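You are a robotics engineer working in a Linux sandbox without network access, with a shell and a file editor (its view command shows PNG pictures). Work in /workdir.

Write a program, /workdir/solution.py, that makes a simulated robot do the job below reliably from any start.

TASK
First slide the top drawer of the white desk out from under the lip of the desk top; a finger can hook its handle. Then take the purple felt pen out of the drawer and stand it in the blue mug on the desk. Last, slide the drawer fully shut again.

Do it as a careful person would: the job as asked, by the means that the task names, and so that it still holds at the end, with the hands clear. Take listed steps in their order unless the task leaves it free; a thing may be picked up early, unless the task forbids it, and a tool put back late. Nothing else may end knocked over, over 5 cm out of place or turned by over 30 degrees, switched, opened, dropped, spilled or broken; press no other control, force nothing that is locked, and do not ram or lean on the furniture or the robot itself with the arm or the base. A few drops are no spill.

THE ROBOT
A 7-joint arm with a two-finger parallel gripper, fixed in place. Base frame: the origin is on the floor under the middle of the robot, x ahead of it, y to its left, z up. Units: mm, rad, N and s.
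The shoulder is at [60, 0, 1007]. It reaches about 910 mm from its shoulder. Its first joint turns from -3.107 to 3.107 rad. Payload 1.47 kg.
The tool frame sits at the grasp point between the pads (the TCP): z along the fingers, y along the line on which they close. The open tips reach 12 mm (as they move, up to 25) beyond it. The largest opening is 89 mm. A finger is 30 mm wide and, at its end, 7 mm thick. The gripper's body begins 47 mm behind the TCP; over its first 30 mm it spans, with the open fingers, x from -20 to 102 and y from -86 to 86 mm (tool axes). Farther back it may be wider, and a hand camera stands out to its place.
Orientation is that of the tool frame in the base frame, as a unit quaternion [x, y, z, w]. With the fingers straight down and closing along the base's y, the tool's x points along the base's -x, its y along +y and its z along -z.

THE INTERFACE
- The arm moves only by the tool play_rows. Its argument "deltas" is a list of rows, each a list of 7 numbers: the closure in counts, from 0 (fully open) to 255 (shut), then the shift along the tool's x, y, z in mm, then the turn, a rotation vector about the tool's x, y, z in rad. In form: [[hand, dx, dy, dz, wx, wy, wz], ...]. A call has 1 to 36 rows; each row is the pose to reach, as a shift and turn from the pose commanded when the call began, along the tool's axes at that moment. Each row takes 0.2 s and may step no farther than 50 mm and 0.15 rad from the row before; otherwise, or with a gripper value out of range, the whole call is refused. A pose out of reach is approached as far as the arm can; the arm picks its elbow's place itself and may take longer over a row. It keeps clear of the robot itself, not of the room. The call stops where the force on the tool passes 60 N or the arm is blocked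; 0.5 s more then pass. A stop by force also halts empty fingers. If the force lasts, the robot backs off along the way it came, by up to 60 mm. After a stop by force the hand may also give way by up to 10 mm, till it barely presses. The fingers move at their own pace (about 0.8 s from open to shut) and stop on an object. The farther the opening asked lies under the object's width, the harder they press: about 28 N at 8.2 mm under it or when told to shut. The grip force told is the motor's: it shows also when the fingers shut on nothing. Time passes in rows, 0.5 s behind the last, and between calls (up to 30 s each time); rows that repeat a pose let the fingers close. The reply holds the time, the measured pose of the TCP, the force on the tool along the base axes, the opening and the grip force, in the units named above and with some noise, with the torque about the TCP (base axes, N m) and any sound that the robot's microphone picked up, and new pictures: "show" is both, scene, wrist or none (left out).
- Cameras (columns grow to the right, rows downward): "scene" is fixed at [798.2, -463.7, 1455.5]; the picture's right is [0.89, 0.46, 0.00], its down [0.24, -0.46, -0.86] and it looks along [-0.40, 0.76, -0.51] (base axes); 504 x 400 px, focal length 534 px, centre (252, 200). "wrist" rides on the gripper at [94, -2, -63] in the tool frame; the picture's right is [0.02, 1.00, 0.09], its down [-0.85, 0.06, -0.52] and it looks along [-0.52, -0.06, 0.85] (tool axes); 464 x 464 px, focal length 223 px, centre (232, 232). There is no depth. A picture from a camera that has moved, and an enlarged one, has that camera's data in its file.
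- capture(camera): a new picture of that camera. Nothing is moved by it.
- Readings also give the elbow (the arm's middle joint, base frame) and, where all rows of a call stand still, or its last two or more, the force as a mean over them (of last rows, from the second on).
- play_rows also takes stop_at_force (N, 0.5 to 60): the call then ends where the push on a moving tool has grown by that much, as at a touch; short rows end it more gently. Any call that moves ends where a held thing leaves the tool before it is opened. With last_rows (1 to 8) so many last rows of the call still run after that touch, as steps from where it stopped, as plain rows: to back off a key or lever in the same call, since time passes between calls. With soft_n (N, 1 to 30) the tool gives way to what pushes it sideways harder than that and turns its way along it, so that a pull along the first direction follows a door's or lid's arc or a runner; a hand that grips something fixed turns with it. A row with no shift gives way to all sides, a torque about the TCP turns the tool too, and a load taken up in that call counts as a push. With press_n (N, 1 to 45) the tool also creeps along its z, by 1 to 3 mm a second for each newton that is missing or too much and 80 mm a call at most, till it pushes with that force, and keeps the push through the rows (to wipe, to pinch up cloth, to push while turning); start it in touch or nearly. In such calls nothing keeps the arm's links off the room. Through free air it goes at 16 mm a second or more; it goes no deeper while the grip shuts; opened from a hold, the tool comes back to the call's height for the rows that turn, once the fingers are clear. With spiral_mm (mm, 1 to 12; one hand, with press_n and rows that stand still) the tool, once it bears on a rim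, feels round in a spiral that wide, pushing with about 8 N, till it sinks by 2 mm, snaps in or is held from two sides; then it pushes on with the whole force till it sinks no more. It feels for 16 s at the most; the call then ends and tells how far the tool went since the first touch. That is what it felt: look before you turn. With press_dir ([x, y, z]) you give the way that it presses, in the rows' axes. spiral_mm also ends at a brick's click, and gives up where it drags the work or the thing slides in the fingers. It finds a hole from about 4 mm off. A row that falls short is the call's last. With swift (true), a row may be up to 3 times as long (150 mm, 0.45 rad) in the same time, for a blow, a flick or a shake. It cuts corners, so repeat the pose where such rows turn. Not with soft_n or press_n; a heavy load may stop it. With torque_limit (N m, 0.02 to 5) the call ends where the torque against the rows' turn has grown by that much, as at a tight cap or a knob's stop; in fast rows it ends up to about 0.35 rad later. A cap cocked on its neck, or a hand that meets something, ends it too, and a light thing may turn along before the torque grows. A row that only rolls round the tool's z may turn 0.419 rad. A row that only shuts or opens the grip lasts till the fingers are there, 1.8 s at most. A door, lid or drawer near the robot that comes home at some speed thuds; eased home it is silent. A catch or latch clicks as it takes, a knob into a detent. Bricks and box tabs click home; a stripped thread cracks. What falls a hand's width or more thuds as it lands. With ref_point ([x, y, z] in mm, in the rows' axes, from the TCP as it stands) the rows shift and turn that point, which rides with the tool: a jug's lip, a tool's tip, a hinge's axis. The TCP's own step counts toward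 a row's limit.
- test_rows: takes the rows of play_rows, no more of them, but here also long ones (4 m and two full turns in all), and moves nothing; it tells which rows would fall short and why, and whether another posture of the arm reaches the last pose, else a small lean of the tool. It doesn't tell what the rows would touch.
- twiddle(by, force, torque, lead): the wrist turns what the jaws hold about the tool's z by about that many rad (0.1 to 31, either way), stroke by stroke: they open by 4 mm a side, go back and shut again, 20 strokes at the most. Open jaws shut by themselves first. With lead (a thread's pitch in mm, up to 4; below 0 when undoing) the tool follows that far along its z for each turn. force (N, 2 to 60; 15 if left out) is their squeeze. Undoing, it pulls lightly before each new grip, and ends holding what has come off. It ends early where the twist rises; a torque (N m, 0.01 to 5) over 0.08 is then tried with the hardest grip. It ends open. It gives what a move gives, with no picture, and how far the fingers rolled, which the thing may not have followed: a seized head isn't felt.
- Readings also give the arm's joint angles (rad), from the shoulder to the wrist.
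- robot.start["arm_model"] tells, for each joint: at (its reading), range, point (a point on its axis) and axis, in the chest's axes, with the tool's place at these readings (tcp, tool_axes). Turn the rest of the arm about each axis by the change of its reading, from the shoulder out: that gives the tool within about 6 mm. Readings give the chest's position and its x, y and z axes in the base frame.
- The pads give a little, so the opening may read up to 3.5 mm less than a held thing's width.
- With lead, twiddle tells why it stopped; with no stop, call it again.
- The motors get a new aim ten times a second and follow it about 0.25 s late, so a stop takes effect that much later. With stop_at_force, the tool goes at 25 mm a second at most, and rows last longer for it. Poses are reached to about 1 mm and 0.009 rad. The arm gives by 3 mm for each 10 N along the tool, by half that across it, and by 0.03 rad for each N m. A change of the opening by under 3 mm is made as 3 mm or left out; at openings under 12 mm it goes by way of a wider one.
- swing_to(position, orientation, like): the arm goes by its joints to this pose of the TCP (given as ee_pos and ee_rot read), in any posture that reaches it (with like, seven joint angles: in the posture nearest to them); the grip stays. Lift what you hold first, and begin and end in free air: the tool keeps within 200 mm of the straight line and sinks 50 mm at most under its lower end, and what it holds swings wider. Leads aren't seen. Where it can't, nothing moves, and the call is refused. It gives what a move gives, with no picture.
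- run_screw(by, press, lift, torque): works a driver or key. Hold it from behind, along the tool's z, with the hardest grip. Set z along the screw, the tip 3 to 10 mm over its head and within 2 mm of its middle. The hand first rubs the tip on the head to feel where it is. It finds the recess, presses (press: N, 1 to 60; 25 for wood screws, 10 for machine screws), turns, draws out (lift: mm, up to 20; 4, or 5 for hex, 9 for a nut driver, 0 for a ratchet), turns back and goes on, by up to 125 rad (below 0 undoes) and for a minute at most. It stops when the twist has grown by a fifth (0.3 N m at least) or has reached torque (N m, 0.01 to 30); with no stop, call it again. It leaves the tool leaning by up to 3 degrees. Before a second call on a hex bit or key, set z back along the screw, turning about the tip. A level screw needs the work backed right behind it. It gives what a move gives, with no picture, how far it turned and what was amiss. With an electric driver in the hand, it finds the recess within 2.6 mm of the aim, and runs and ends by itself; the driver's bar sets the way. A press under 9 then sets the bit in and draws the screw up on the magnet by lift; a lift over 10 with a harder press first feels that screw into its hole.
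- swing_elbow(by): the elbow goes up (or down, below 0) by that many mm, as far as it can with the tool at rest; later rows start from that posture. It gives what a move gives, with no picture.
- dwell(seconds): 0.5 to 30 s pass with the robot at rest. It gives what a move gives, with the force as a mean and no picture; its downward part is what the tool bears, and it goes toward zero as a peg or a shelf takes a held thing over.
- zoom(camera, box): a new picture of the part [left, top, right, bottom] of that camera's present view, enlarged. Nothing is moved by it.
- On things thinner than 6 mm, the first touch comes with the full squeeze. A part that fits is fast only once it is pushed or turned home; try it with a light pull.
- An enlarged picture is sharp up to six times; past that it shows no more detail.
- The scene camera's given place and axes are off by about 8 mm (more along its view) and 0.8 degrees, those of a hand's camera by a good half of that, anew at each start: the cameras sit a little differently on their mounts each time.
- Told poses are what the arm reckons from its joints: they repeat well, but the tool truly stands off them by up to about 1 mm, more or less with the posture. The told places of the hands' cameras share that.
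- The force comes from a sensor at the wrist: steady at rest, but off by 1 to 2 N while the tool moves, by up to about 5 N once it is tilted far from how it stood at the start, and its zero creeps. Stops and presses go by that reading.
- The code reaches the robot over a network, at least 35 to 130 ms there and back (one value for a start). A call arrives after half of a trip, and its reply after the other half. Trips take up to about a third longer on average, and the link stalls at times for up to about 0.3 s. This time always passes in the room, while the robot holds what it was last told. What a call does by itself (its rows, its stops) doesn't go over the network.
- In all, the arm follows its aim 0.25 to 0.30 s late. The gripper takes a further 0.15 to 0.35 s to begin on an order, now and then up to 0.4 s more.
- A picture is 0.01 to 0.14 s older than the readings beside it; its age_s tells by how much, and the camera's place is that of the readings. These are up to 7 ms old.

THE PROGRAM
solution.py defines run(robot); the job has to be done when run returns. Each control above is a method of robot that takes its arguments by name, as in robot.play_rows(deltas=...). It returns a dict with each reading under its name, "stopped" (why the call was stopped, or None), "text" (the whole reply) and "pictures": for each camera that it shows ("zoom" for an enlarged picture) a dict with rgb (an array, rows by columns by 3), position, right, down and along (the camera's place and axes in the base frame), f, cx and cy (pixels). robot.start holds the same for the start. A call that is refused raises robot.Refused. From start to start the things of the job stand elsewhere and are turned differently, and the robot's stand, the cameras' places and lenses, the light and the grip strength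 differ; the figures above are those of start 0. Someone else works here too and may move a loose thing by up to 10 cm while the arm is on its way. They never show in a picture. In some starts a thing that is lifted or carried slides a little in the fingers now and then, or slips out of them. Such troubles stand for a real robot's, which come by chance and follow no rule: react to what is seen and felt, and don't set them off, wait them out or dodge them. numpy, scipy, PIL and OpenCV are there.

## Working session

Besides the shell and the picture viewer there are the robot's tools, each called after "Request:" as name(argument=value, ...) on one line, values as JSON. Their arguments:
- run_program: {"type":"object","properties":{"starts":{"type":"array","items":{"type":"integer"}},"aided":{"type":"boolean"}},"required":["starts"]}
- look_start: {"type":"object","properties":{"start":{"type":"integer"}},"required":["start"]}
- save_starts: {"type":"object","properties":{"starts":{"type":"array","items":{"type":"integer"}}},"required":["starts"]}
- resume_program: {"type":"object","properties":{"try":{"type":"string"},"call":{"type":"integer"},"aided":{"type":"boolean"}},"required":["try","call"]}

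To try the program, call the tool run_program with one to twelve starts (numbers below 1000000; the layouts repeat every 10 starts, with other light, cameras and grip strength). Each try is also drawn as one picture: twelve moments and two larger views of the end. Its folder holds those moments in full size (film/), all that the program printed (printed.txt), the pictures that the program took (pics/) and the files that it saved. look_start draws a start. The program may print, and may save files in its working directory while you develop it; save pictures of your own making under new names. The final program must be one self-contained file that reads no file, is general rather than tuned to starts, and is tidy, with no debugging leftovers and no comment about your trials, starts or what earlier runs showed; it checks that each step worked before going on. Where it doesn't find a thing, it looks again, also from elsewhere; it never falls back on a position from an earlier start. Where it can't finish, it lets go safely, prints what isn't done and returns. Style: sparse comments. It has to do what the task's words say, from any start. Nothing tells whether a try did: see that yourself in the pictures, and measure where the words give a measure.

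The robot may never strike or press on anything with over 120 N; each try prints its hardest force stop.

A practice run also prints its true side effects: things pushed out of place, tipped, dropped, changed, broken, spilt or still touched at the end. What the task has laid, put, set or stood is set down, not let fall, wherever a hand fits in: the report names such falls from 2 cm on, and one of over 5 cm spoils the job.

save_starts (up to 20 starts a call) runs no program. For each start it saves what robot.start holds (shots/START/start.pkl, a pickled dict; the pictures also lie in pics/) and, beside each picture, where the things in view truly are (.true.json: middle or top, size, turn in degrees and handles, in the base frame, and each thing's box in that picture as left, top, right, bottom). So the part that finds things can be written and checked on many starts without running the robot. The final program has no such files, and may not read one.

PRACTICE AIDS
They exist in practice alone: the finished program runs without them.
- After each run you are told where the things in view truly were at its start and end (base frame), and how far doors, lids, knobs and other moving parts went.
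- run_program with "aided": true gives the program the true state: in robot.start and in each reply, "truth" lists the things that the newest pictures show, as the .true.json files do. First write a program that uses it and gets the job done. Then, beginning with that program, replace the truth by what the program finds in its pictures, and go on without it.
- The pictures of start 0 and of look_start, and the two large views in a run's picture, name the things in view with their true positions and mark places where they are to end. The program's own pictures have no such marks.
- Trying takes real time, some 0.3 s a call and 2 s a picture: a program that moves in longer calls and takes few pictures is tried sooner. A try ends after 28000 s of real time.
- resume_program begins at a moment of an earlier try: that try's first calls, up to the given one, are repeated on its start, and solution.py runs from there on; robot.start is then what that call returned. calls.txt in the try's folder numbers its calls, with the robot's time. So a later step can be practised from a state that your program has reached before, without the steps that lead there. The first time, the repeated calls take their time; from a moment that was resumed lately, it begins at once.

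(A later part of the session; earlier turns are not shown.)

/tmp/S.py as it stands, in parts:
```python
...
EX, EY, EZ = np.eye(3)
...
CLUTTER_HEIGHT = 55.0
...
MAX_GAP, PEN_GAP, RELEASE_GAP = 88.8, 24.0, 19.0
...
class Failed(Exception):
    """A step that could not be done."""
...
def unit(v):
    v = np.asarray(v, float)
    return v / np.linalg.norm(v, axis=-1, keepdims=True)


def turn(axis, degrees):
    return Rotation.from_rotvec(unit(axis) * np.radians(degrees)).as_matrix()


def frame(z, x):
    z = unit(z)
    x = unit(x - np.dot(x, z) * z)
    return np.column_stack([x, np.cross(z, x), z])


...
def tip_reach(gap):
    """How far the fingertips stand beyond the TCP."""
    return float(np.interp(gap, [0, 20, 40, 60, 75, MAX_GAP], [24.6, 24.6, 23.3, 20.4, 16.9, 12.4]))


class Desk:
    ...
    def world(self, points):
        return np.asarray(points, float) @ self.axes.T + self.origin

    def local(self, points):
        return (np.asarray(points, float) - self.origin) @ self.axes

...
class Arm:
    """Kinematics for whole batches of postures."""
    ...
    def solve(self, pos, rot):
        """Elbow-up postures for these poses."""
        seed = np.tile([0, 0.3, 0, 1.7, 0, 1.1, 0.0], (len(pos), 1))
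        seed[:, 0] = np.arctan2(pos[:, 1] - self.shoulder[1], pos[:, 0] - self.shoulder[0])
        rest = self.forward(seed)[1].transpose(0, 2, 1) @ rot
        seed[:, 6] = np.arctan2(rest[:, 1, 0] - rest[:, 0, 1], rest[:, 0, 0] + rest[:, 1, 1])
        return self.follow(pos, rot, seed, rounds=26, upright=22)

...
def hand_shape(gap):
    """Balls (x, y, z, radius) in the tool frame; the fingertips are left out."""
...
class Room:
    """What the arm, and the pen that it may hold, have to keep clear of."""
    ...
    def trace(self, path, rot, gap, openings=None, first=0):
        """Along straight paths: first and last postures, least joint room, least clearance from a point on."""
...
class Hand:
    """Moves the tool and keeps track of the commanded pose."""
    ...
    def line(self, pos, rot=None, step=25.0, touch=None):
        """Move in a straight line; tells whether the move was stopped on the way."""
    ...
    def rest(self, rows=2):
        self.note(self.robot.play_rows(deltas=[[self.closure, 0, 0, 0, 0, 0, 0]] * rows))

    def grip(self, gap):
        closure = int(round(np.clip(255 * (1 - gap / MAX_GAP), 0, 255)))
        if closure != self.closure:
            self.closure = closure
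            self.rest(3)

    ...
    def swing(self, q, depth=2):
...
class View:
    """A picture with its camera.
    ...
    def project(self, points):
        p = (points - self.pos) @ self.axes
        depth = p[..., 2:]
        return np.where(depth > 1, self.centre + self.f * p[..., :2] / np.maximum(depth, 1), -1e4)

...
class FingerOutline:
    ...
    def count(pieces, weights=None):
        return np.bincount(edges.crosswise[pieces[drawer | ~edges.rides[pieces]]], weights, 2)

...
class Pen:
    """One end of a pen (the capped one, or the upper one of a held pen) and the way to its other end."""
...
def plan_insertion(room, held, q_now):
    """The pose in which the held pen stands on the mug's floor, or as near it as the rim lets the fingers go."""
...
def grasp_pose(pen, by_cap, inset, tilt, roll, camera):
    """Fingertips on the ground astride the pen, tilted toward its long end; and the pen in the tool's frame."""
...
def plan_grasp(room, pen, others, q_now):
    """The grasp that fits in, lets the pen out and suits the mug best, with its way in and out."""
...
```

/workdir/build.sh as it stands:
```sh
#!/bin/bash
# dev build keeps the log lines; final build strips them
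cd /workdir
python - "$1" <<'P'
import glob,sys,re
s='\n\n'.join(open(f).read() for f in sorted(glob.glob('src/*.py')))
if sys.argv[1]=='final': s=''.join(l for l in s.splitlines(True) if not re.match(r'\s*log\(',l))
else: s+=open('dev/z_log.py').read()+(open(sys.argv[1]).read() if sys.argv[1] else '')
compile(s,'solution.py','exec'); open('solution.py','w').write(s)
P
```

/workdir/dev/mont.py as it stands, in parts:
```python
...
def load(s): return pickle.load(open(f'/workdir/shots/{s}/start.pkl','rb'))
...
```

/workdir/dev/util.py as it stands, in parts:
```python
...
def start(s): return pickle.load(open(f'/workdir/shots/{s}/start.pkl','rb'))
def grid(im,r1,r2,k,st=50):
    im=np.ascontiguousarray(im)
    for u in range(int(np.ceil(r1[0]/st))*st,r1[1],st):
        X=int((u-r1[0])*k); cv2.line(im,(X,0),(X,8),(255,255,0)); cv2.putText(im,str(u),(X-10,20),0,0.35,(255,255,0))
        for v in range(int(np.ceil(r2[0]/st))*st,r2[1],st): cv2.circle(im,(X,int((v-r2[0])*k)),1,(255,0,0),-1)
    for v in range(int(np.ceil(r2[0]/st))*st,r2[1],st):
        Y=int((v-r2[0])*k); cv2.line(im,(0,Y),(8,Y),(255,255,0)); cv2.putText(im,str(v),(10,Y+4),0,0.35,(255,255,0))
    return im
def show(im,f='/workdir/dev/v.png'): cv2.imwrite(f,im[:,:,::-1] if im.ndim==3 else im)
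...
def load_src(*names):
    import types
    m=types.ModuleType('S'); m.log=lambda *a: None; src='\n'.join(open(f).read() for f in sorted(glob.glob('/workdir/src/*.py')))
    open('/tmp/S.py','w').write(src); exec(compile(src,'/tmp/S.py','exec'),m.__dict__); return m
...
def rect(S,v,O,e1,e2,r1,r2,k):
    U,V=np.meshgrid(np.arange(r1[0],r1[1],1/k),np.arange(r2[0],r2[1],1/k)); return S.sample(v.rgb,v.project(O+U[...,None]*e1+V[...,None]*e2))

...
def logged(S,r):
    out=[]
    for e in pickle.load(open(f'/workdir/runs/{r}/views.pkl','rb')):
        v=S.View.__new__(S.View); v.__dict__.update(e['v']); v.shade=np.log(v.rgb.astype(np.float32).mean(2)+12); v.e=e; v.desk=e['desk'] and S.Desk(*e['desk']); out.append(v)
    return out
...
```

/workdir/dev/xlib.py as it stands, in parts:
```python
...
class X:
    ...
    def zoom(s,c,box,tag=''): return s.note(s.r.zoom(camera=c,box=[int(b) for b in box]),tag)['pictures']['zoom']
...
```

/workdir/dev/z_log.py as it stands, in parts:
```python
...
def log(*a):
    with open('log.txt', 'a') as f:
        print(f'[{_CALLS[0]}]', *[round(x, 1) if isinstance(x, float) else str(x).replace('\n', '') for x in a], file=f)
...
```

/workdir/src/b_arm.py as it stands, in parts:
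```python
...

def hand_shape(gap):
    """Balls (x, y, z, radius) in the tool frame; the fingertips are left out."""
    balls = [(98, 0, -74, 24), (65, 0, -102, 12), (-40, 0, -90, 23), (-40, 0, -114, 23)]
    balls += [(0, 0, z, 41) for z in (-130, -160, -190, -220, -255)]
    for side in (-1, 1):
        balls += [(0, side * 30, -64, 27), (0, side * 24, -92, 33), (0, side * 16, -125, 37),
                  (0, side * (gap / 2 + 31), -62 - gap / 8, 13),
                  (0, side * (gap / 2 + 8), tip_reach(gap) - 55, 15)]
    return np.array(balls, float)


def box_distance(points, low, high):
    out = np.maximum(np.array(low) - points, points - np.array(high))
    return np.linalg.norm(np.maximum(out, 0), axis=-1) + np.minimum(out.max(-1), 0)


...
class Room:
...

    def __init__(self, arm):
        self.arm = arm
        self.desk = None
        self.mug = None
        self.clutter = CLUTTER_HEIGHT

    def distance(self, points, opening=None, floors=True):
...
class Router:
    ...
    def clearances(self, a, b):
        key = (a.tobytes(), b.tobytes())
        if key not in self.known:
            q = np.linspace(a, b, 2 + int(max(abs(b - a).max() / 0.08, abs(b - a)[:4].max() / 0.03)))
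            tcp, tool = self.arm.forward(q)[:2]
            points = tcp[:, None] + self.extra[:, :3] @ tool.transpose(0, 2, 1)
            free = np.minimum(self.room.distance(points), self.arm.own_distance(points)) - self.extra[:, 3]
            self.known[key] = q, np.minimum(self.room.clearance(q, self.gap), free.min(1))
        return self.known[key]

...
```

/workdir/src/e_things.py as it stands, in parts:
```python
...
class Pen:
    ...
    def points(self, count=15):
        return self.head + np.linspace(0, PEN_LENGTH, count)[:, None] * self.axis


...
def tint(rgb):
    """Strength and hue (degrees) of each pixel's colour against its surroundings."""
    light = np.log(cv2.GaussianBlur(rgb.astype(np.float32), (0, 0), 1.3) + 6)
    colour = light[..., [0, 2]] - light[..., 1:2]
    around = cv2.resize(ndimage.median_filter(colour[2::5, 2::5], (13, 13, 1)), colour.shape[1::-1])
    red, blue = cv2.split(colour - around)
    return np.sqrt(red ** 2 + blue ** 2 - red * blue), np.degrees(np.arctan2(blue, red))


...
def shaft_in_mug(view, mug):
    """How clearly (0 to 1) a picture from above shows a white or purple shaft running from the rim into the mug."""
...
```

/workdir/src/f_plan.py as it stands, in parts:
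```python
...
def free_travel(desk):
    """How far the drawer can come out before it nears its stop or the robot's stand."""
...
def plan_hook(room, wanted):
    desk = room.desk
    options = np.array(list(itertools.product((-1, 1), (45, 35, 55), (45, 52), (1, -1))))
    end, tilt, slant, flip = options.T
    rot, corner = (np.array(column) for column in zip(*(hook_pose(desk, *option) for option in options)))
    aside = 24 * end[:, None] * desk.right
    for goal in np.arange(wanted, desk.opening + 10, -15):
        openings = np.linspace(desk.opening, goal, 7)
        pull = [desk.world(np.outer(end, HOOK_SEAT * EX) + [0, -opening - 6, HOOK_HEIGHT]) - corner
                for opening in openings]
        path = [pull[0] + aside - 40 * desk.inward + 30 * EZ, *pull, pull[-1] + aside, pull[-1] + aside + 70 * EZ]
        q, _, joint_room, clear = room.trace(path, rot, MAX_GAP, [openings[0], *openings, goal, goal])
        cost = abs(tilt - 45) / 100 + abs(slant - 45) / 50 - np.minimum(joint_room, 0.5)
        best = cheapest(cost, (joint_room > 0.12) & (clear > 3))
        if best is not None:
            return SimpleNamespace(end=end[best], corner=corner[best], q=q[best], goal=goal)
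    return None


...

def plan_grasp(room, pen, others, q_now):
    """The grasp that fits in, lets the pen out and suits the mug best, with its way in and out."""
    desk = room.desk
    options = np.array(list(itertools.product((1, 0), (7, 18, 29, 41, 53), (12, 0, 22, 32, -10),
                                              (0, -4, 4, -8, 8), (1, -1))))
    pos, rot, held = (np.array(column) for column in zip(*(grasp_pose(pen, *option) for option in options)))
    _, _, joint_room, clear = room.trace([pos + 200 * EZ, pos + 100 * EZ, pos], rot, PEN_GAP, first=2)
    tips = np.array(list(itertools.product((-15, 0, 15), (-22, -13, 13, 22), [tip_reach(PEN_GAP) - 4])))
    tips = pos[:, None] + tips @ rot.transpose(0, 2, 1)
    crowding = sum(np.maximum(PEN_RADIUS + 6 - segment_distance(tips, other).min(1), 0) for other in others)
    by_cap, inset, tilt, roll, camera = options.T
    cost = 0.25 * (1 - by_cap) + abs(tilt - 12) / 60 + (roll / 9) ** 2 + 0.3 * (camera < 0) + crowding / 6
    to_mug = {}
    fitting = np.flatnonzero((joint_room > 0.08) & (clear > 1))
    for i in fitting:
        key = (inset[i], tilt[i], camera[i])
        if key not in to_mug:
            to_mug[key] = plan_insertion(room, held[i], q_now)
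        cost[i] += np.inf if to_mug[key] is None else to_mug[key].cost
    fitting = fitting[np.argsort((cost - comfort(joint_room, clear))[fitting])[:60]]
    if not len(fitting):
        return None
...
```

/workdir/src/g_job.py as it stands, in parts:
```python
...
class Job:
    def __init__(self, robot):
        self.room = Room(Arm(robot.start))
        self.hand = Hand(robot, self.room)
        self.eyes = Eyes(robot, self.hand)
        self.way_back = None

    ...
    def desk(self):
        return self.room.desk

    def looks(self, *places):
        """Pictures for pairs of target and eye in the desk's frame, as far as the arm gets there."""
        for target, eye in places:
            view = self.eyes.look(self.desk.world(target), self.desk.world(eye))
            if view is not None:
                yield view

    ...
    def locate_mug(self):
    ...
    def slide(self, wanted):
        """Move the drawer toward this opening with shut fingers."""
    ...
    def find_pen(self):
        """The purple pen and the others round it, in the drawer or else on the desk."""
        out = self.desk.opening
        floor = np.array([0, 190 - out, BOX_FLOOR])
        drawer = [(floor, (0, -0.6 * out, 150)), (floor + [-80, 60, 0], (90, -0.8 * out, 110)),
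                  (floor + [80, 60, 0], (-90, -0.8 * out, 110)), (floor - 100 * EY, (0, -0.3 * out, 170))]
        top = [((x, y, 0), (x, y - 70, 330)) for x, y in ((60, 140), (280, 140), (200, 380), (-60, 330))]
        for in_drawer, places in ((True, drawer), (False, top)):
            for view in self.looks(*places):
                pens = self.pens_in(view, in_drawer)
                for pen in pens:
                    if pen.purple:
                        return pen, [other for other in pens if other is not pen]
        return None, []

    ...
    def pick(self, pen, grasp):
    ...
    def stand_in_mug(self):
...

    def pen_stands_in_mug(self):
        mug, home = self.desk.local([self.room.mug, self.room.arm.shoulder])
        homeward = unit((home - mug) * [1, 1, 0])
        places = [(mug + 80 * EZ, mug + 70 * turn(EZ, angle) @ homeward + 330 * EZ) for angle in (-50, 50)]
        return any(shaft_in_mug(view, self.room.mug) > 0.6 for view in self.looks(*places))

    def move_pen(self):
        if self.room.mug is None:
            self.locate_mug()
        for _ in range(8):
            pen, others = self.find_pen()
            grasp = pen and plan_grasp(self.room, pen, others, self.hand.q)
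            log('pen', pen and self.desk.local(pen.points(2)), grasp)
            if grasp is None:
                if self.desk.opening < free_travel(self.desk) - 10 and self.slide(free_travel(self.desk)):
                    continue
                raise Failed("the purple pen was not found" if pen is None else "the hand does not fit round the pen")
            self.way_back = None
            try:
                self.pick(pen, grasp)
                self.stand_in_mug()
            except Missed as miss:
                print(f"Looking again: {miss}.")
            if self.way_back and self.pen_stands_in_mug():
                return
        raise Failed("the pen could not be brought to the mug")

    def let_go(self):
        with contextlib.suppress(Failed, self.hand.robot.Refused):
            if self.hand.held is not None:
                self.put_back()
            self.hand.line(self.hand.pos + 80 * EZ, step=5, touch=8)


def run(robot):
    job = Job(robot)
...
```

View /workdir/dev/v.png

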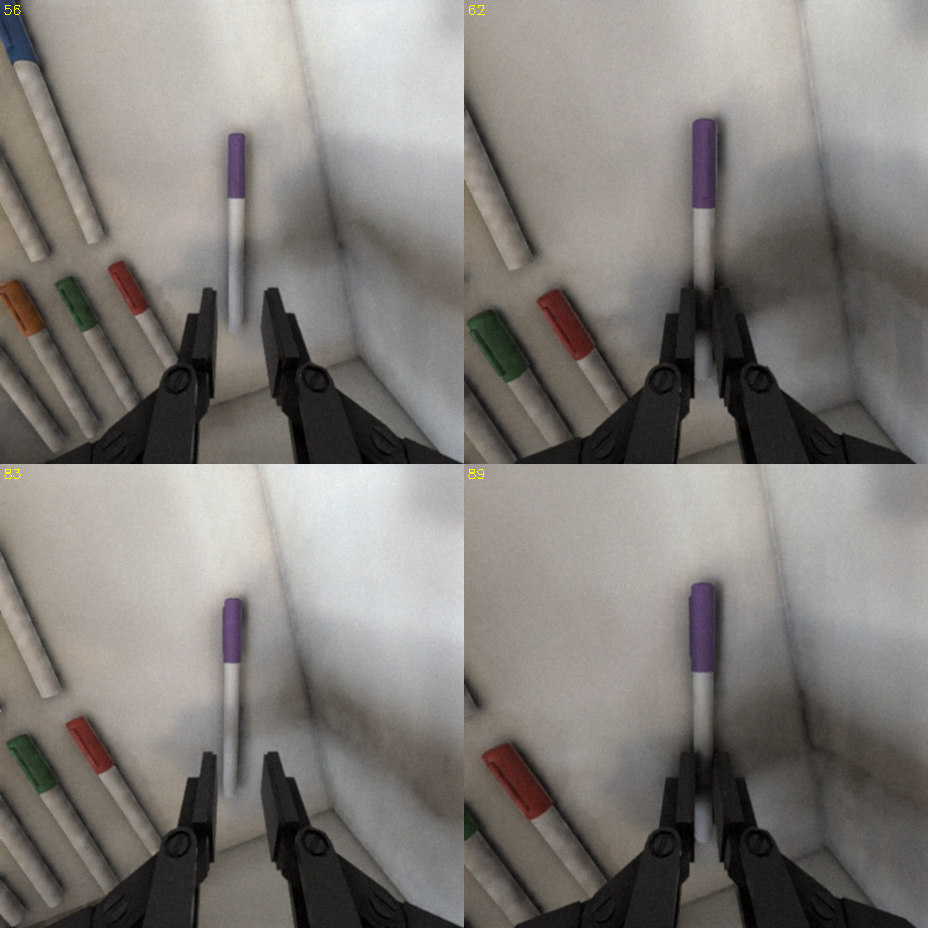

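```bash
cd /workdir && ls -lt dev | head -8; cat dev/e2.py | head -60; cat runs/017_start58302/printed.txt | head -20; cat dev/xlib.py | head -30
```

```text
total 17196
-rw-r--r-- 1 agent agent 1284361 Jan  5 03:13 v.png
-rw-r--r-- 1 agent agent     383 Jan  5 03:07 vs.py
-rw-r--r-- 1 agent agent    1392 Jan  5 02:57 brief.py
-rw-r--r-- 1 agent agent     534 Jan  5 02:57 t_shaft.py
-rw-r--r-- 1 agent agent     971 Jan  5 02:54 t_desk.py
-rwxr-xr-x 1 agent agent     331 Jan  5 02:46 lg.sh
-rw-r--r-- 1 agent agent     714 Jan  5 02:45 t_mug.py
import pickle
def desk_from_truth(tr):
    d=[t for t in tr if t['name']=='top desk drawer'][0]; H=np.array(d['handles'][0]); a=unit(unit((H-d['centre'])*[1,1,0])*2+unit(d['axis']))
    return Desk(H-a*(d['now']+15.6)+50*EZ,np.degrees(np.arctan2(-a[1],-a[0]))-90,d['now'])
def free_travel(desk):
    xs=np.linspace(-FRONT_HALF,FRONT_HALF,30)
    for o in np.arange(60,365,5):
        if stand_distance(desk.world([(x,-o-HANDLE_OUT*(abs(x)<140),-50) for x in xs])).min()<20: break
    return o-5
def hook_pose(desk,end,tilt,slant,flip):
    e=-end*desk.right; t,s=np.radians([tilt,slant])
    h=e*np.cos(s)+desk.inward*np.sin(s); n=e*np.sin(s)-desk.inward*np.cos(s)
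    z=h*np.sin(t)-EZ*np.cos(t); u=h*np.cos(t)+EZ*np.sin(t)
    return frame(z,flip*u), 12.4*z+15*u-44.4*n
def plan(room):
    desk=room.desk; best=None
    opts=list(itertools.product((-1,1),(45,35,55),(45,52),(1,-1)))
    P=[hook_pose(desk,*o) for o in opts]; R=np.array([p[0] for p in P]); off=np.array([p[1] for p in P])
    for goal in np.arange(free_travel(desk),150,-15):
        op=np.linspace(desk.opening,goal,7)
        path=[desk.world([(o[0]*118,-v-7,-64) for o in opts])-off for v in op]
        side=np.array([o[0]*desk.right*22 for o in opts])
        path=[path[0]+side-40*desk.inward+30*EZ]+path+[path[-1]+side,path[-1]+side-10*desk.inward+60*EZ]
        q0,q1,rm,cl=room.trace(path,R,MAX_GAP,[op[0],*op,op[-1],op[-1]])
        ok=(rm>0.15)&(cl>3)
        if ok.any():
            sc=np.minimum(rm,0.5)-np.array([abs(o[1]-45)*.01+abs(o[2]-45)*.02+(o[3]<0)*.1 for o in opts])
            i=np.argmax(np.where(ok,sc,-9)); print('free',free_travel(desk),'goal',goal,opts[i],rm[i].round(2),cl[i].round(),q0[i].round(1),q1[i].round(1),ok.sum())
            return opts[i],R[i],off[i],q0[i],goal

def saved_truth():
    import os,glob,json
    n=int(os.getcwd().split('start')[-1])%10
    return sum([json.load(open(f))['things'] for f in sorted(glob.glob(f'/workdir/shots/{n}/pics/*.true.json'))],[])
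def run(robot):
    import sys
    out=sys.stdout; sys.stdout=open('log.txt','w'); V={}
    try: run2(robot,V)
    finally: sys.stdout.flush(); sys.stdout=out; pickle.dump({k:[v.__dict__ for v in vs if v] for k,vs in V.items()},open('views.pkl','wb'))
def run2(robot,V):
    arm=Arm(robot.start); room=Room(arm); hand=Hand(robot,room); eyes=Eyes(robot,hand)
    V['survey']=[eyes.first]+eyes.look_round(); V['scene']=[eyes.scene()]
    tr=saved_truth(); desk=room.desk=desk_from_truth(tr)
    V['near']=[eyes.look(desk.world(t),desk.world(e)) for t,e in (((0,30,0),(0,-60,380)),((-50,-20,-60),(-140,-240,230)),((50,-20,-60),(150,-240,230)))]
    o,R,off,q0,goal=plan(room); e=-o[0]*desk.right
    def rep(t): print(t,desk.local(hand.pos+hand.rot@R.T@off).round(1),((hand.force-f0)@desk.axes).round(1),np.degrees(Rotation.from_matrix(hand.rot@R.T).as_rotvec()@desk.axes).round(1))
    hand.travel(q0); f0=hand.force
    hand.line(desk.world((o[0]*140,-desk.opening-22,-64))-off); hand.rest(); f0=hand.force; rep('pre')
    st=hand.line(desk.world((o[0]*140,-desk.opening-1,-64))-off,step=1.5,touch=3); rep(f'face {st}')
    hand.shift(-desk.inward*2)
    st=hand.shift(e*34,step=1.5,touch=7); rep(f'seat {st}')
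    hand.shift(e*4,step=2); rep('press')
    for k in range(20):
        left=goal+desk.local(hand.pos+off)[1]+5
        if left<3: break
        d=min((8,8,12,20,40)[k] if k<5 else 60,left)
        f=hand.force-f0; push=-f@e; pull=f@desk.inward
        st=hand.shift(-desk.inward*d+e*np.clip((7+0.8*pull-push)*.45+(k<2)*2,-2,6),step=5 if k<4 else 10); rep(f'pull {st}')
    hand.line(hand.pos,step=5)
    hand.shift(-e*22,step=5); desk.opening=goal
Looking again: the pen slipped out of the fingers.
Looking again: the pen slipped out of the fingers.
Looking again: the hand met something on its way to the pen.
Looking again: the hand met something on its way to the pen.
Looking again: the hand met something on its way to the pen.
Looking again: the hand met something on its way to the pen.
Looking again: the hand met something on its way to the pen.
Looking again: the hand met something on its way to the pen.
Not done: standing the pen in the mug (the pen could not be brought to the mug).
import numpy as np, cv2, pickle, time, os, sys
from scipy.spatial.transform import Rotation as Rot
UP=np.array([0,0,1.])
def unit(v): v=np.asarray(v,float); return v/np.linalg.norm(v)
def frame(z,x):
    z=unit(z); x=unit(np.asarray(x,float)-np.dot(x,z)*z); return np.column_stack([x,np.cross(z,x),z])
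class X:
    def __init__(s,robot):
        s.r=robot; s.last=robot.start; s.hand=0; s.log=[]; s.truth={}
        s.note(robot.start)
        w=robot.start['pictures'].get('wrist') if robot.start.get('pictures') else None
        if w is None: w=s.cap('wrist')
        s.cp=s.R.T@(w['position']-s.p); s.cR=s.R.T@np.column_stack([w['right'],w['down'],w['along']])
    def note(s,r,tag=''):
        if 'ee_pos' in r: s.last=r
        for t in (r.get('truth') or []) if not isinstance(r.get('truth'),dict) else r['truth'].get('things',[]): s.truth[t['name']]=t
        if r.get('pictures'): s.log.append(dict(tag=tag,p=s.p,R=s.R,gap=s.last['finger_gap'],pictures=r['pictures'],truth=dict(s.truth)))
        return r
    @property
    def p(s): return np.array(s.last['ee_pos'],float)
    @property
    def R(s): return Rot.from_quat(s.last['ee_rot']).as_matrix()
    def rows(s,p,R,step,turn):
        d=s.R.T@(p-s.p); w=Rot.from_matrix(s.R.T@R).as_rotvec()
        n=max(1,int(np.ceil(max(np.linalg.norm(d)/step,np.linalg.norm(w)/turn))))
        return [[s.hand,*map(float,d*k/n),*map(float,w*k/n)] for k in range(1,n+1)]
    def go(s,p=None,R=None,hand=None,step=35,turn=0.13,**kw):
        p=s.p if p is None else np.asarray(p,float); R=s.R if R is None else R
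        if hand is not None: s.hand=hand
        for _ in range(12):
```

```bash
cd /workdir && cat > dev/e3.py <<'E'

def run(robot):
    room = Room(Arm(robot.start)); hand = Hand(robot, room)
    cam = robot.start['pictures']['scene']; out = []
    hand.grip(24)
    P = np.array(cam['position']) + 620 * np.array(cam['along']) + 90 * np.array(cam['down'])
    d = unit(P + 70 * EZ - cam['position']); z = unit(-EZ - d * (-EZ @ d))
    for x in (np.cross(z, d), d):
        R = min((frame(z, s * x) for s in (1, -1)), key=lambda R: -np.trace(R.T @ hand.rot))
        hand.line(P, R); hand.rest(3)
        v = View(cam); c = v.project(hand.pos - 75 * hand.rot[:, 2])
        r = robot.zoom(camera='scene', box=[int(c[0] - 110), int(c[1] - 100), int(c[0] + 110), int(c[1] + 100)])
        out.append((r['pictures']['zoom'], hand.pos, hand.rot, hand.gap))
    pickle.dump(out, open('hand.pkl', 'wb'))
E
./build.sh dev/e3.py
```

```text
(no output)
```

Request:
run_program(starts=[0], aided=true)

```text
start 0: the program crashed; ended at 7 s after 5 calls; force stops 0; side effects: none; picture: runs/019_start0/film.png
truly, at the start (base frame, mm): top desk drawer middle [620.0, 552.0, 586.0], slid to 0.0 (shut 0.0, open 374.0); mug middle [722.0, 362.0, 804.0], turned 78.0 degrees
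truly, at the end (base frame, mm): top desk drawer middle [620.0, 552.0, 586.0], slid to 0.0 (shut 0.0, open 374.0); mug middle [722.0, 362.0, 804.0], turned 78.0 degrees
truly, parts that move: top desk drawer slides from 0 (shut) to 374 (open) mm: 0 at the start, 0 to 0 on the way, 0 at the end
Traceback (most recent call last):
  File "solution.py", line 1491, in run
    hand.line(P, R); hand.rest(3)
    ~~~~~~~~~^^^^^^
  File "solution.py", line 325, in line
    raise Failed("a pose is out of the arm's reach")
<run_path>.Failed: a pose is out of the arm's reach
```

```bash
cd /workdir && cat > dev/e3.py <<'E'

def run(robot):
    room = Room(Arm(robot.start)); hand = Hand(robot, room)
    cam = robot.start['pictures']['scene']; out = []
    hand.grip(24)
    P = np.array(cam['position']) + 700 * np.array(cam['along']) + 90 * np.array(cam['down'])
    d = unit(P + 70 * EZ - cam['position']); z = unit(-EZ - d * (-EZ @ d))
    for x in (np.cross(z, d), d):
        Rs = np.array([frame(z, s * x) for s in (1, -1)])
        q, rm = room.arm.solve(np.array([P, P]), Rs); print(rm)
        hand.swing(q[np.argmax(rm)]); hand.rest(3)
        v = View(cam); c = v.project(hand.pos - 75 * hand.rot[:, 2])
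        r = robot.zoom(camera='scene', box=[int(c[0] - 110), int(c[1] - 90), int(c[0] + 110), int(c[1] + 90)])
        out.append((r['pictures']['zoom'], hand.pos, hand.rot, hand.gap))
    pickle.dump(out, open('hand.pkl', 'wb'))
E
./build.sh dev/e3.py
```

```text
(no output)
```

Request:
run_program(starts=[0], aided=true)

```text
start 0: the program ran to its end; ended at 11 s after 7 calls; force stops 0; side effects: none; picture: runs/020_start0/film.png
truly, at the start (base frame, mm): top desk drawer middle [620.0, 552.0, 586.0], slid to 0.0 (shut 0.0, open 374.0); mug middle [722.0, 362.0, 804.0], turned 78.0 degrees
truly, at the end (base frame, mm): top desk drawer middle [620.0, 552.0, 586.0], slid to 0.0 (shut 0.0, open 374.0); mug middle [722.0, 362.0, 804.0], turned 78.0 degrees
truly, parts that move: top desk drawer slides from 0 (shut) to 374 (open) mm: 0 at the start, 0 to 0 on the way, 0 at the end
[1.1 0. ]
[1.1 1.1]
```

```bash
cd /workdir && cat > dev/t_hand.py <<'E'
from util import *
S=load_src()
ims=[]
for i,(p,pos,rot,gap) in enumerate(pickle.load(open('/workdir/runs/020_start0/hand.pkl','rb'))):
    v=S.View(p); k=3; r1=(-80,135) if i==0 else (-85,85); r2=(-190,45)
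    e=rot[:,i]; off=np.array(eval(sys.argv[1]))[i] if len(sys.argv)>1 else (0,0)
    im=rect(S,v,pos+off[0]*e+off[1]*rot[:,2],e,rot[:,2],r1,r2,k); im=(255*(im/255.)**0.6).astype(np.uint8)
    im=grid(im,r1,r2,k,20)
    for b in S.hand_shape(gap): cv2.circle(im,(int((b[i]-r1[0])*k),int((b[2]-r2[0])*k)),int(b[3]*k),(0,255,0),1)
    ims.append(im)
show(np.hstack(ims))
E
python dev/t_hand.py
```

```text
(no output)
```

View /workdir/dev/v.png

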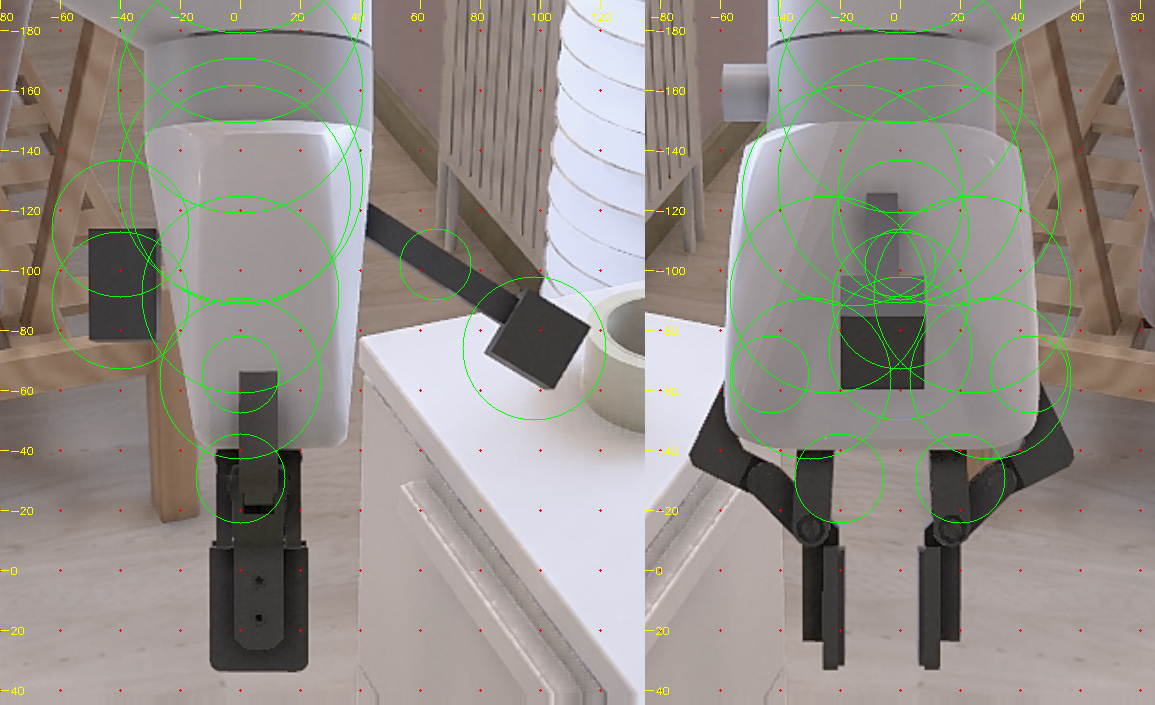

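```bash
cd /workdir && python - <<'E'
import re
p='src/b_arm.py'; s=open(p).read()
old=s[s.index('def hand_shape'):s.index('def box_distance')]
new='''def hand_shape(gap):
    """Balls (x, y, z, radius) in the tool frame; the fingertips are left out."""
    knuckle = [np.interp(gap, (0, 24, MAX_GAP), course) for course in ((45, 55, 78), (-43, -48, -70))]
    balls = [(94, 0, -84, 22), (65, 0, -110, 12), (-40, 0, -92, 22), (-40, 0, -114, 22), (0, -44, -167, 13)]
    balls += [(0, 0, z, 41) for z in (-130, -160, -190, -220, -255)]
    for side in (-1, 1):
        balls += [(0, side * 27, -64, 28), (0, side * 22, -92, 33), (0, side * 16, -125, 37),
                  (0, side * knuckle[0], knuckle[1], 10),
                  (0, side * (gap / 2 + 28), tip_reach(gap) - 64, 10),
                  (0, side * (gap / 2 + 8), tip_reach(gap) - 55, 15)]
    return np.array(balls, float)


'''
open(p,'w').write(s.replace(old,new))
E
python dev/t_hand.py '[(6,8),(-6,8)]'; python - <<'E'
import sys; sys.path.insert(0,'/workdir/dev')
from util import *
S=load_src()
for r in sorted(glob.glob('/workdir/runs/017_*')):
    v=logged(S,r.split('/')[-1])[0]
    print(r[-12:],((v.told_pos-v.tcp)@v.tool).round(),(v.told_axes[:,2]@v.tool).round(2))
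E
```

```text
_start129987 [ 92.  -6. -62.] [-0.45  0.04  0.89]
/017_start13 [ 88.  -7. -65.] [-0.58 -0.06  0.81]
_start271830 [ 84.  -6. -63.] [-0.54 -0.03  0.84]
_start312655 [ 87.   6. -63.] [-0.57  0.02  0.82]
7_start31413 [ 92.  -2. -62.] [-0.46  0.06  0.89]
17_start4721 [ 88.  -3. -66.] [-0.52 -0.02  0.86]
_start503529 [ 94.   3. -66.] [-0.46 -0.03  0.89]
7_start58302 [ 90.  -6. -66.] [-0.45  0.02  0.89]
7_start66018 [ 89.  -6. -61.] [-0.54  0.04  0.84]
17_start7734 [ 87.   3. -63.] [-0.52 -0.05  0.86]
017_start846 [ 88.   6. -63.] [-0.59 -0.02  0.81]
7_start90413 [ 86.  -5. -64.] [-0.47  0.02  0.88]
```

View /workdir/dev/v.png

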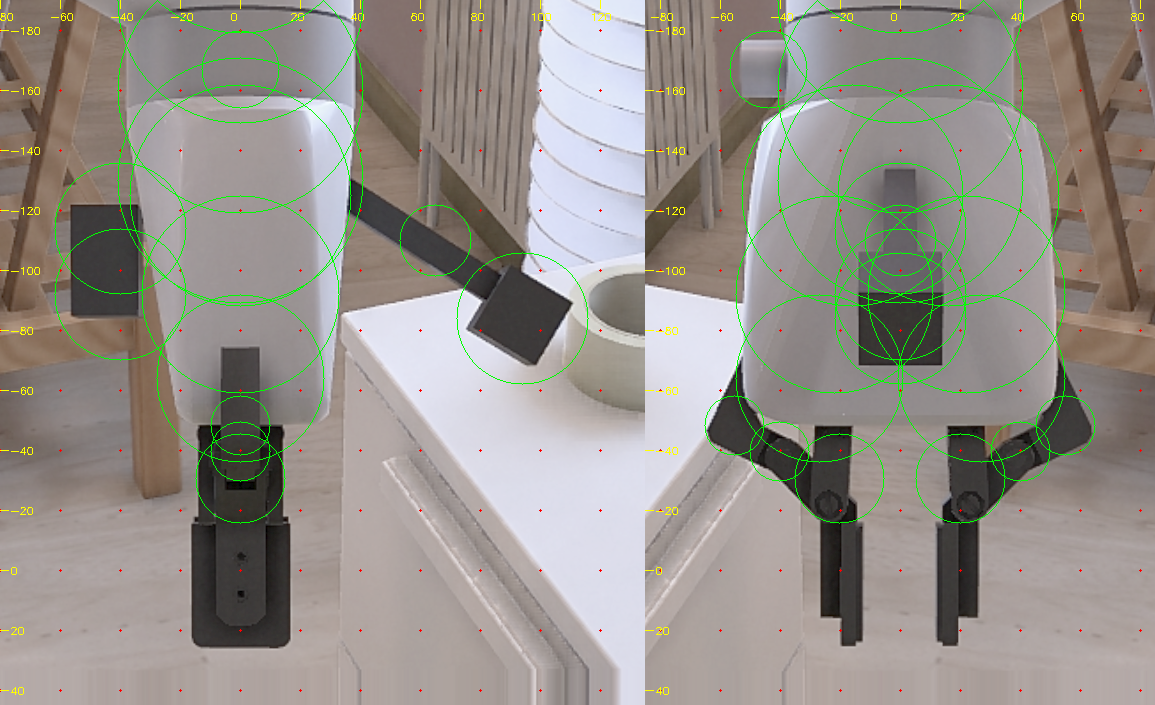

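```bash
cd /workdir && cat > dev/t_cov.py <<'E'
from util import *
from multiprocessing import Pool
S=load_src(); np.set_printoptions(suppress=True,linewidth=220)
OP=[346,364,317,251,249,364,283,365,364,332]
PENS=[((-31,-69),(98,-25)),((78,-96),(25,29)),((1,-242),(-129,-201)),((-55,-189),(-177,-129)),((-91,-71),(36,-120)),((185,-202),(49,-200)),((-17,-23),(-142,-78)),((-81,-283),(0,-174)),((43,-167),(177,-142)),((-3,-31),(130,-62))]
def setup(s):
    f=f'/tmp/lay{s}.pkl'
    if not os.path.exists(f):
        v=logged(S,f'016_start{s+10}' if s!=3 else '017_start13')[9]; st=start(s+10); st.pop('pictures',None)
        pickle.dump((v.e['desk'],v.e['mug'],v.e['q'],st),open(f,'wb'))
    d,m,q,st=pickle.load(open(f,'rb')); room=S.Room(S.Arm(st)); room.desk=S.Desk(d[0],d[1],OP[s]); room.mug=m
    return room,q
def mkpen(D,h,t): h,t=D.world([(*h,-230.5),(*t,-230.5)]); return S.Pen(h,S.unit(t-h))
def case(a):
    s,h,t=a; room,q=setup(s); t0=time.time(); pen=mkpen(room.desk,h,t); g=S.plan_grasp(room,pen,[],q)
    d=g and S.plan_insertion(room,S.grasp_pose(pen,*g.option)[2],g.q).drop
    return g and (g.option.tolist(),round(float(g.clear),1),round(float(d))),round(time.time()-t0,1)
if __name__=='__main__':
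  with Pool(2) as P:
    if sys.argv[1]=='own':
        C=[(s,*PENS[s][::k]) for s in range(10) for k in (1,-1)]
        for c,r in zip(C,P.map(case,C)): print(c,r)
    if sys.argv[1]=='cross':
        C=[(s,*[(x,y+OP[p]-OP[s]) for x,y in PENS[p]]) for s in range(10) for p in range(10)]
        R=P.map(case,C)
        for s in range(10): print(s,' '.join('%-20s'%('-' if r is None else ','.join(map(str,r[0]))+f'/{r[1]:.0f}') for r,_ in R[s*10:s*10+10]))
E
cd dev && export OMP_NUM_THREADS=1 OPENBLAS_NUM_THREADS=1; python t_cov.py own; time python t_cov.py cross
```

```text
(0, (-31, -69), (98, -25)) (([1, 7, 12, 0, 1], 17.2, 0), 7.8)
(0, (98, -25), (-31, -69)) (([0, 7, 12, 0, 1], 17.1, 0), 7.9)
(1, (78, -96), (25, 29)) (([1, 18, 12, 0, 1], 23.7, 0), 7.5)
(1, (25, 29), (78, -96)) (([0, 18, 12, 0, 1], 23.8, 0), 7.4)
(2, (1, -242), (-129, -201)) (([0, 18, 0, 0, 1], 15.2, 0), 5.6)
(2, (-129, -201), (1, -242)) (([1, 7, 0, 0, 1], 15.5, 0), 5.6)
(3, (-55, -189), (-177, -129)) (([1, 29, 0, 8, -1], 4.1, 6), 2.8)
(3, (-177, -129), (-55, -189)) (([0, 29, 0, 8, -1], 4.1, 6), 2.8)
(4, (-91, -71), (36, -120)) (([0, 7, 12, 0, 1], 20.5, 0), 7.7)
(4, (36, -120), (-91, -71)) (([1, 7, 12, 0, 1], 20.5, 0), 7.8)
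(5, (185, -202), (49, -200)) (([0, 7, 22, 0, 1], 30.6, 0), 6.6)
(5, (49, -200), (185, -202)) (([1, 7, 22, 0, 1], 30.6, 0), 6.7)
(6, (-17, -23), (-142, -78)) (([1, 18, 0, -8, -1], 4.4, 0), 4.7)
(6, (-142, -78), (-17, -23)) (([0, 18, 0, -8, -1], 4.6, 0), 4.8)
(7, (-81, -283), (0, -174)) (([0, 7, 12, 0, -1], 30.9, 0), 7.8)
(7, (0, -174), (-81, -283)) (([1, 7, 12, 0, -1], 30.9, 0), 7.8)
(8, (43, -167), (177, -142)) (([1, 7, 12, 0, 1], 30.9, 0), 7.0)
(8, (177, -142), (43, -167)) (([0, 7, 12, 0, 1], 30.9, 0), 6.7)
(9, (-3, -31), (130, -62)) (([0, 29, 12, -4, 1], 15.0, 0), 6.8)
(9, (130, -62), (-3, -31)) (([1, 29, 12, -4, 1], 14.4, 0), 6.4)
0 1,7,12,0,1/17        1,18,12,0,1/20       0,29,12,0,1/14       1,41,12,8,1/3        1,18,12,0,1/31       0,7,12,0,1/26        1,18,12,0,1/31       0,7,12,0,-1/31       1,18,12,0,1/23       0,29,12,0,1/13      
1 1,18,12,0,1/31       1,18,12,0,1/24       0,29,12,0,1/14       1,41,12,8,1/3        1,18,12,0,1/31       0,7,12,0,1/26        1,18,12,0,1/31       0,7,12,0,-1/31       1,18,12,0,1/23       1,18,12,4,1/15      
2 1,7,22,4,-1/16       1,7,12,0,1/18        0,18,0,0,1/15        1,41,12,8,1/3        1,18,12,0,1/31       0,7,12,0,1/26        1,7,0,0,1/19         0,18,12,0,-1/31      1,18,12,0,1/23       0,29,12,-4,1/7      
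3 -                    -                    0,18,12,0,1/4        1,29,0,8,-1/4        1,7,12,4,1/22        0,7,22,0,1/26        0,29,12,8,1/10       0,29,12,-4,-1/17     1,7,22,0,-1/16       -                   
4 -                    -                    0,18,12,-4,1/6       1,29,0,8,-1/4        0,7,12,0,1/20        0,7,12,0,1/25        0,29,12,8,1/10       0,29,12,-4,-1/15     1,7,22,0,-1/15       -                   
5 1,7,12,0,1/20        1,7,22,0,1/26        0,18,12,0,1/4        1,29,0,8,-1/4        1,18,22,0,1/18       0,7,22,0,1/31        1,7,12,0,-1/31       0,7,12,0,1/31        1,7,12,0,1/31        1,18,12,0,-1/15     
6 -                    -                    0,18,12,-8,1/9       1,29,0,8,-1/4        1,7,12,-4,1/29       0,7,12,0,1/26        1,18,0,-8,-1/4       0,7,12,0,-1/25       1,7,12,0,1/30        -                   
7 1,7,12,0,1/31        1,7,22,0,1/26        0,41,12,0,1/14       1,29,0,8,-1/4        1,18,12,0,1/31       0,7,22,0,1/30        1,7,12,0,-1/31       0,7,12,0,-1/31       1,7,22,0,1/31        1,18,12,0,-1/16     
8 1,7,12,-4,1/16       1,7,22,0,1/26        0,41,22,-4,1/7       1,29,0,8,-1/4        1,7,12,0,1/26        0,7,12,0,1/26        1,7,12,0,-1/31       0,7,12,0,1/31        1,7,12,0,1/31        1,18,12,0,-1/15     
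9 1,7,12,4,1/16        1,18,12,0,1/18       0,18,0,0,1/15        1,41,12,8,1/3        1,18,12,0,1/31       0,7,12,0,1/26        1,18,12,0,1/21       0,7,12,0,-1/31       1,18,12,0,1/23       0,29,12,-4,1/15     
real	4m27.967s
user	8m32.607s
sys	0m3.440s
```

```bash
cd /workdir && python - <<'E'
def sub(p,a,b):
    s=open(p).read(); assert s.count(a)==1,(p,a,s.count(a)); open(p,'w').write(s.replace(a,b))
sub('src/f_plan.py','def plan_grasp(room, pen, others, q_now):','def plan_grasp(room, pen, others, q_now, failed=()):')
sub('src/f_plan.py','''    to_mug = {}
''','''    for option in failed:
        likeness = np.exp(-(((options - option) / [0.3, 25, 15, 8, 0.5]) ** 2).sum(1))
        cost += 0.6 * likeness + abs(tilt) / 80 + abs(roll) / 40
    to_mug = {}
''')
sub('src/e_things.py','''    around = cv2.resize(ndimage.median_filter(colour[2::5, 2::5], (13, 13, 1)), colour.shape[1::-1])
    red, blue = cv2.split(colour - around)
''','''    around = ndimage.median_filter(colour[2::5, 2::5], (13, 13, 1))
    # Beside something green, plain grey must not pass for purple.
    green = (np.median(around, (0, 1)) - around).min(2, keepdims=True)
    red, blue = cv2.split(colour - cv2.resize(around + np.maximum(green - 0.04, 0), colour.shape[1::-1]))
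''')
s=open('src/g_job.py').read()
old=s[s.index('    def pen_stands_in_mug'):s.index('    def let_go')]
new='''    def pen_stands_in_mug(self):
        for look_for_mug in (False, True):
            if look_for_mug:
                self.locate_mug()
            mug, home = self.desk.local([self.room.mug, self.room.arm.shoulder])
            homeward = unit((home - mug) * [1, 1, 0])
            places = [(mug + 80 * EZ, mug + 70 * turn(EZ, angle) @ homeward + 330 * EZ) for angle in (-50, 50)]
            if any(shaft_in_mug(view, self.room.mug) > 0.6 for view in self.looks(*places)):
                return True
        return False

    def move_pen(self):
        hand, room, failed = self.hand, self.room, []
        if room.mug is None:
            self.locate_mug()
        for _ in range(8):
            pen, others = self.find_pen()
            grasp = pen and plan_grasp(room, pen, others, hand.q, failed)
            log('pen', pen and self.desk.local(pen.points(2)), grasp)
            if grasp is None:
                if self.desk.opening < free_travel(self.desk) - 10 and self.slide(free_travel(self.desk)):
                    continue
                raise Failed("the purple pen was not found" if pen is None else "the hand does not fit round the pen")
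            try:
                self.pick(pen, grasp)
                self.stand_in_mug()
            except Missed as miss:
                print(f"Looking again: {miss}.")
                failed.append(grasp.option)
            if hand.pos[2] > room.mug[2] and np.linalg.norm((hand.pos - room.mug)[:2]) < 170:
                if self.pen_stands_in_mug():
                    return
        raise Failed("the pen could not be brought to the mug")

'''
open('src/g_job.py','w').write(s.replace(old,new))
sub('src/g_job.py','''                    if pen.purple:
                        return''','''                    if pen.purple:
                        self.room.clutter = CLUTTER_HEIGHT if in_drawer else 15
                        return''')
E
./build.sh; python -c "
import random; random.seed(5); print([random.randrange(1000,999999) for _ in range(60)])"
```

```text
[654159, 268853, 778820, 376951, 834820, 724985, 989230, 883388, 776839, 684704, 968127, 556787, 31414, 882168, 489240, 814651, 990181, 262150, 681499, 55372, 945662, 165470, 119705, 390853, 492854, 911631, 259550, 400253, 571174, 107927, 602820, 262442, 14751, 767701, 228257, 428977, 294058, 191920, 961857, 910596, 803921, 409354, 168357, 799936, 836869, 76425, 146508, 648942, 648445, 467444, 133853, 139664, 2861, 914734, 6571, 220630, 812171, 226948, 174913, 915785]
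```

```bash
cd /workdir && cat > dev/ed.py <<'E'
def sub(p,a,b):
    p='/workdir/src/'+p; s=open(p).read(); assert s.count(a)==1,(p,a,s.count(a)); open(p,'w').write(s.replace(a,b))
def between(p,a,b,new):
    p='/workdir/src/'+p; s=open(p).read(); i=s.index(a); j=s.index(b,i) if b else len(s); open(p,'w').write(s[:i]+new+s[j:])
E
cd dev && python - <<'E'
from ed import *
between('e_things.py','    # Beside something green','    return np.sqrt(red','''    around = np.maximum(around, np.median(around, (0, 1)) - 0.1)  # else grey amid green would look purple
    red, blue = cv2.split(colour - cv2.resize(around, colour.shape[1::-1]))
''')
sub('g_job.py','''                        self.room.clutter = CLUTTER_HEIGHT if in_drawer else 15
''','')
sub('b_arm.py','''    def __init__(self, arm):
        self.arm = arm
        self.desk = None
        self.mug = None
        self.clutter = CLUTTER_HEIGHT
''','''    def __init__(self, arm, desk=None, mug=None, clutter=CLUTTER_HEIGHT):
        self.arm, self.desk, self.mug, self.clutter = arm, desk, mug, clutter
''')
s=open('../src/f_plan.py').read(); i=s.index('def plan_grasp'); t=s[i:]
t=t.replace('    desk = room.desk\n','    desk, close = room.desk, Room(room.arm, room.desk, room.mug, clutter=15)\n').replace('room.trace','close.trace').replace('room.distance','close.distance')
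open('../src/f_plan.py','w').write(s[:i]+t)
E
cd .. && ./build.sh
```

```text
(no output)
```

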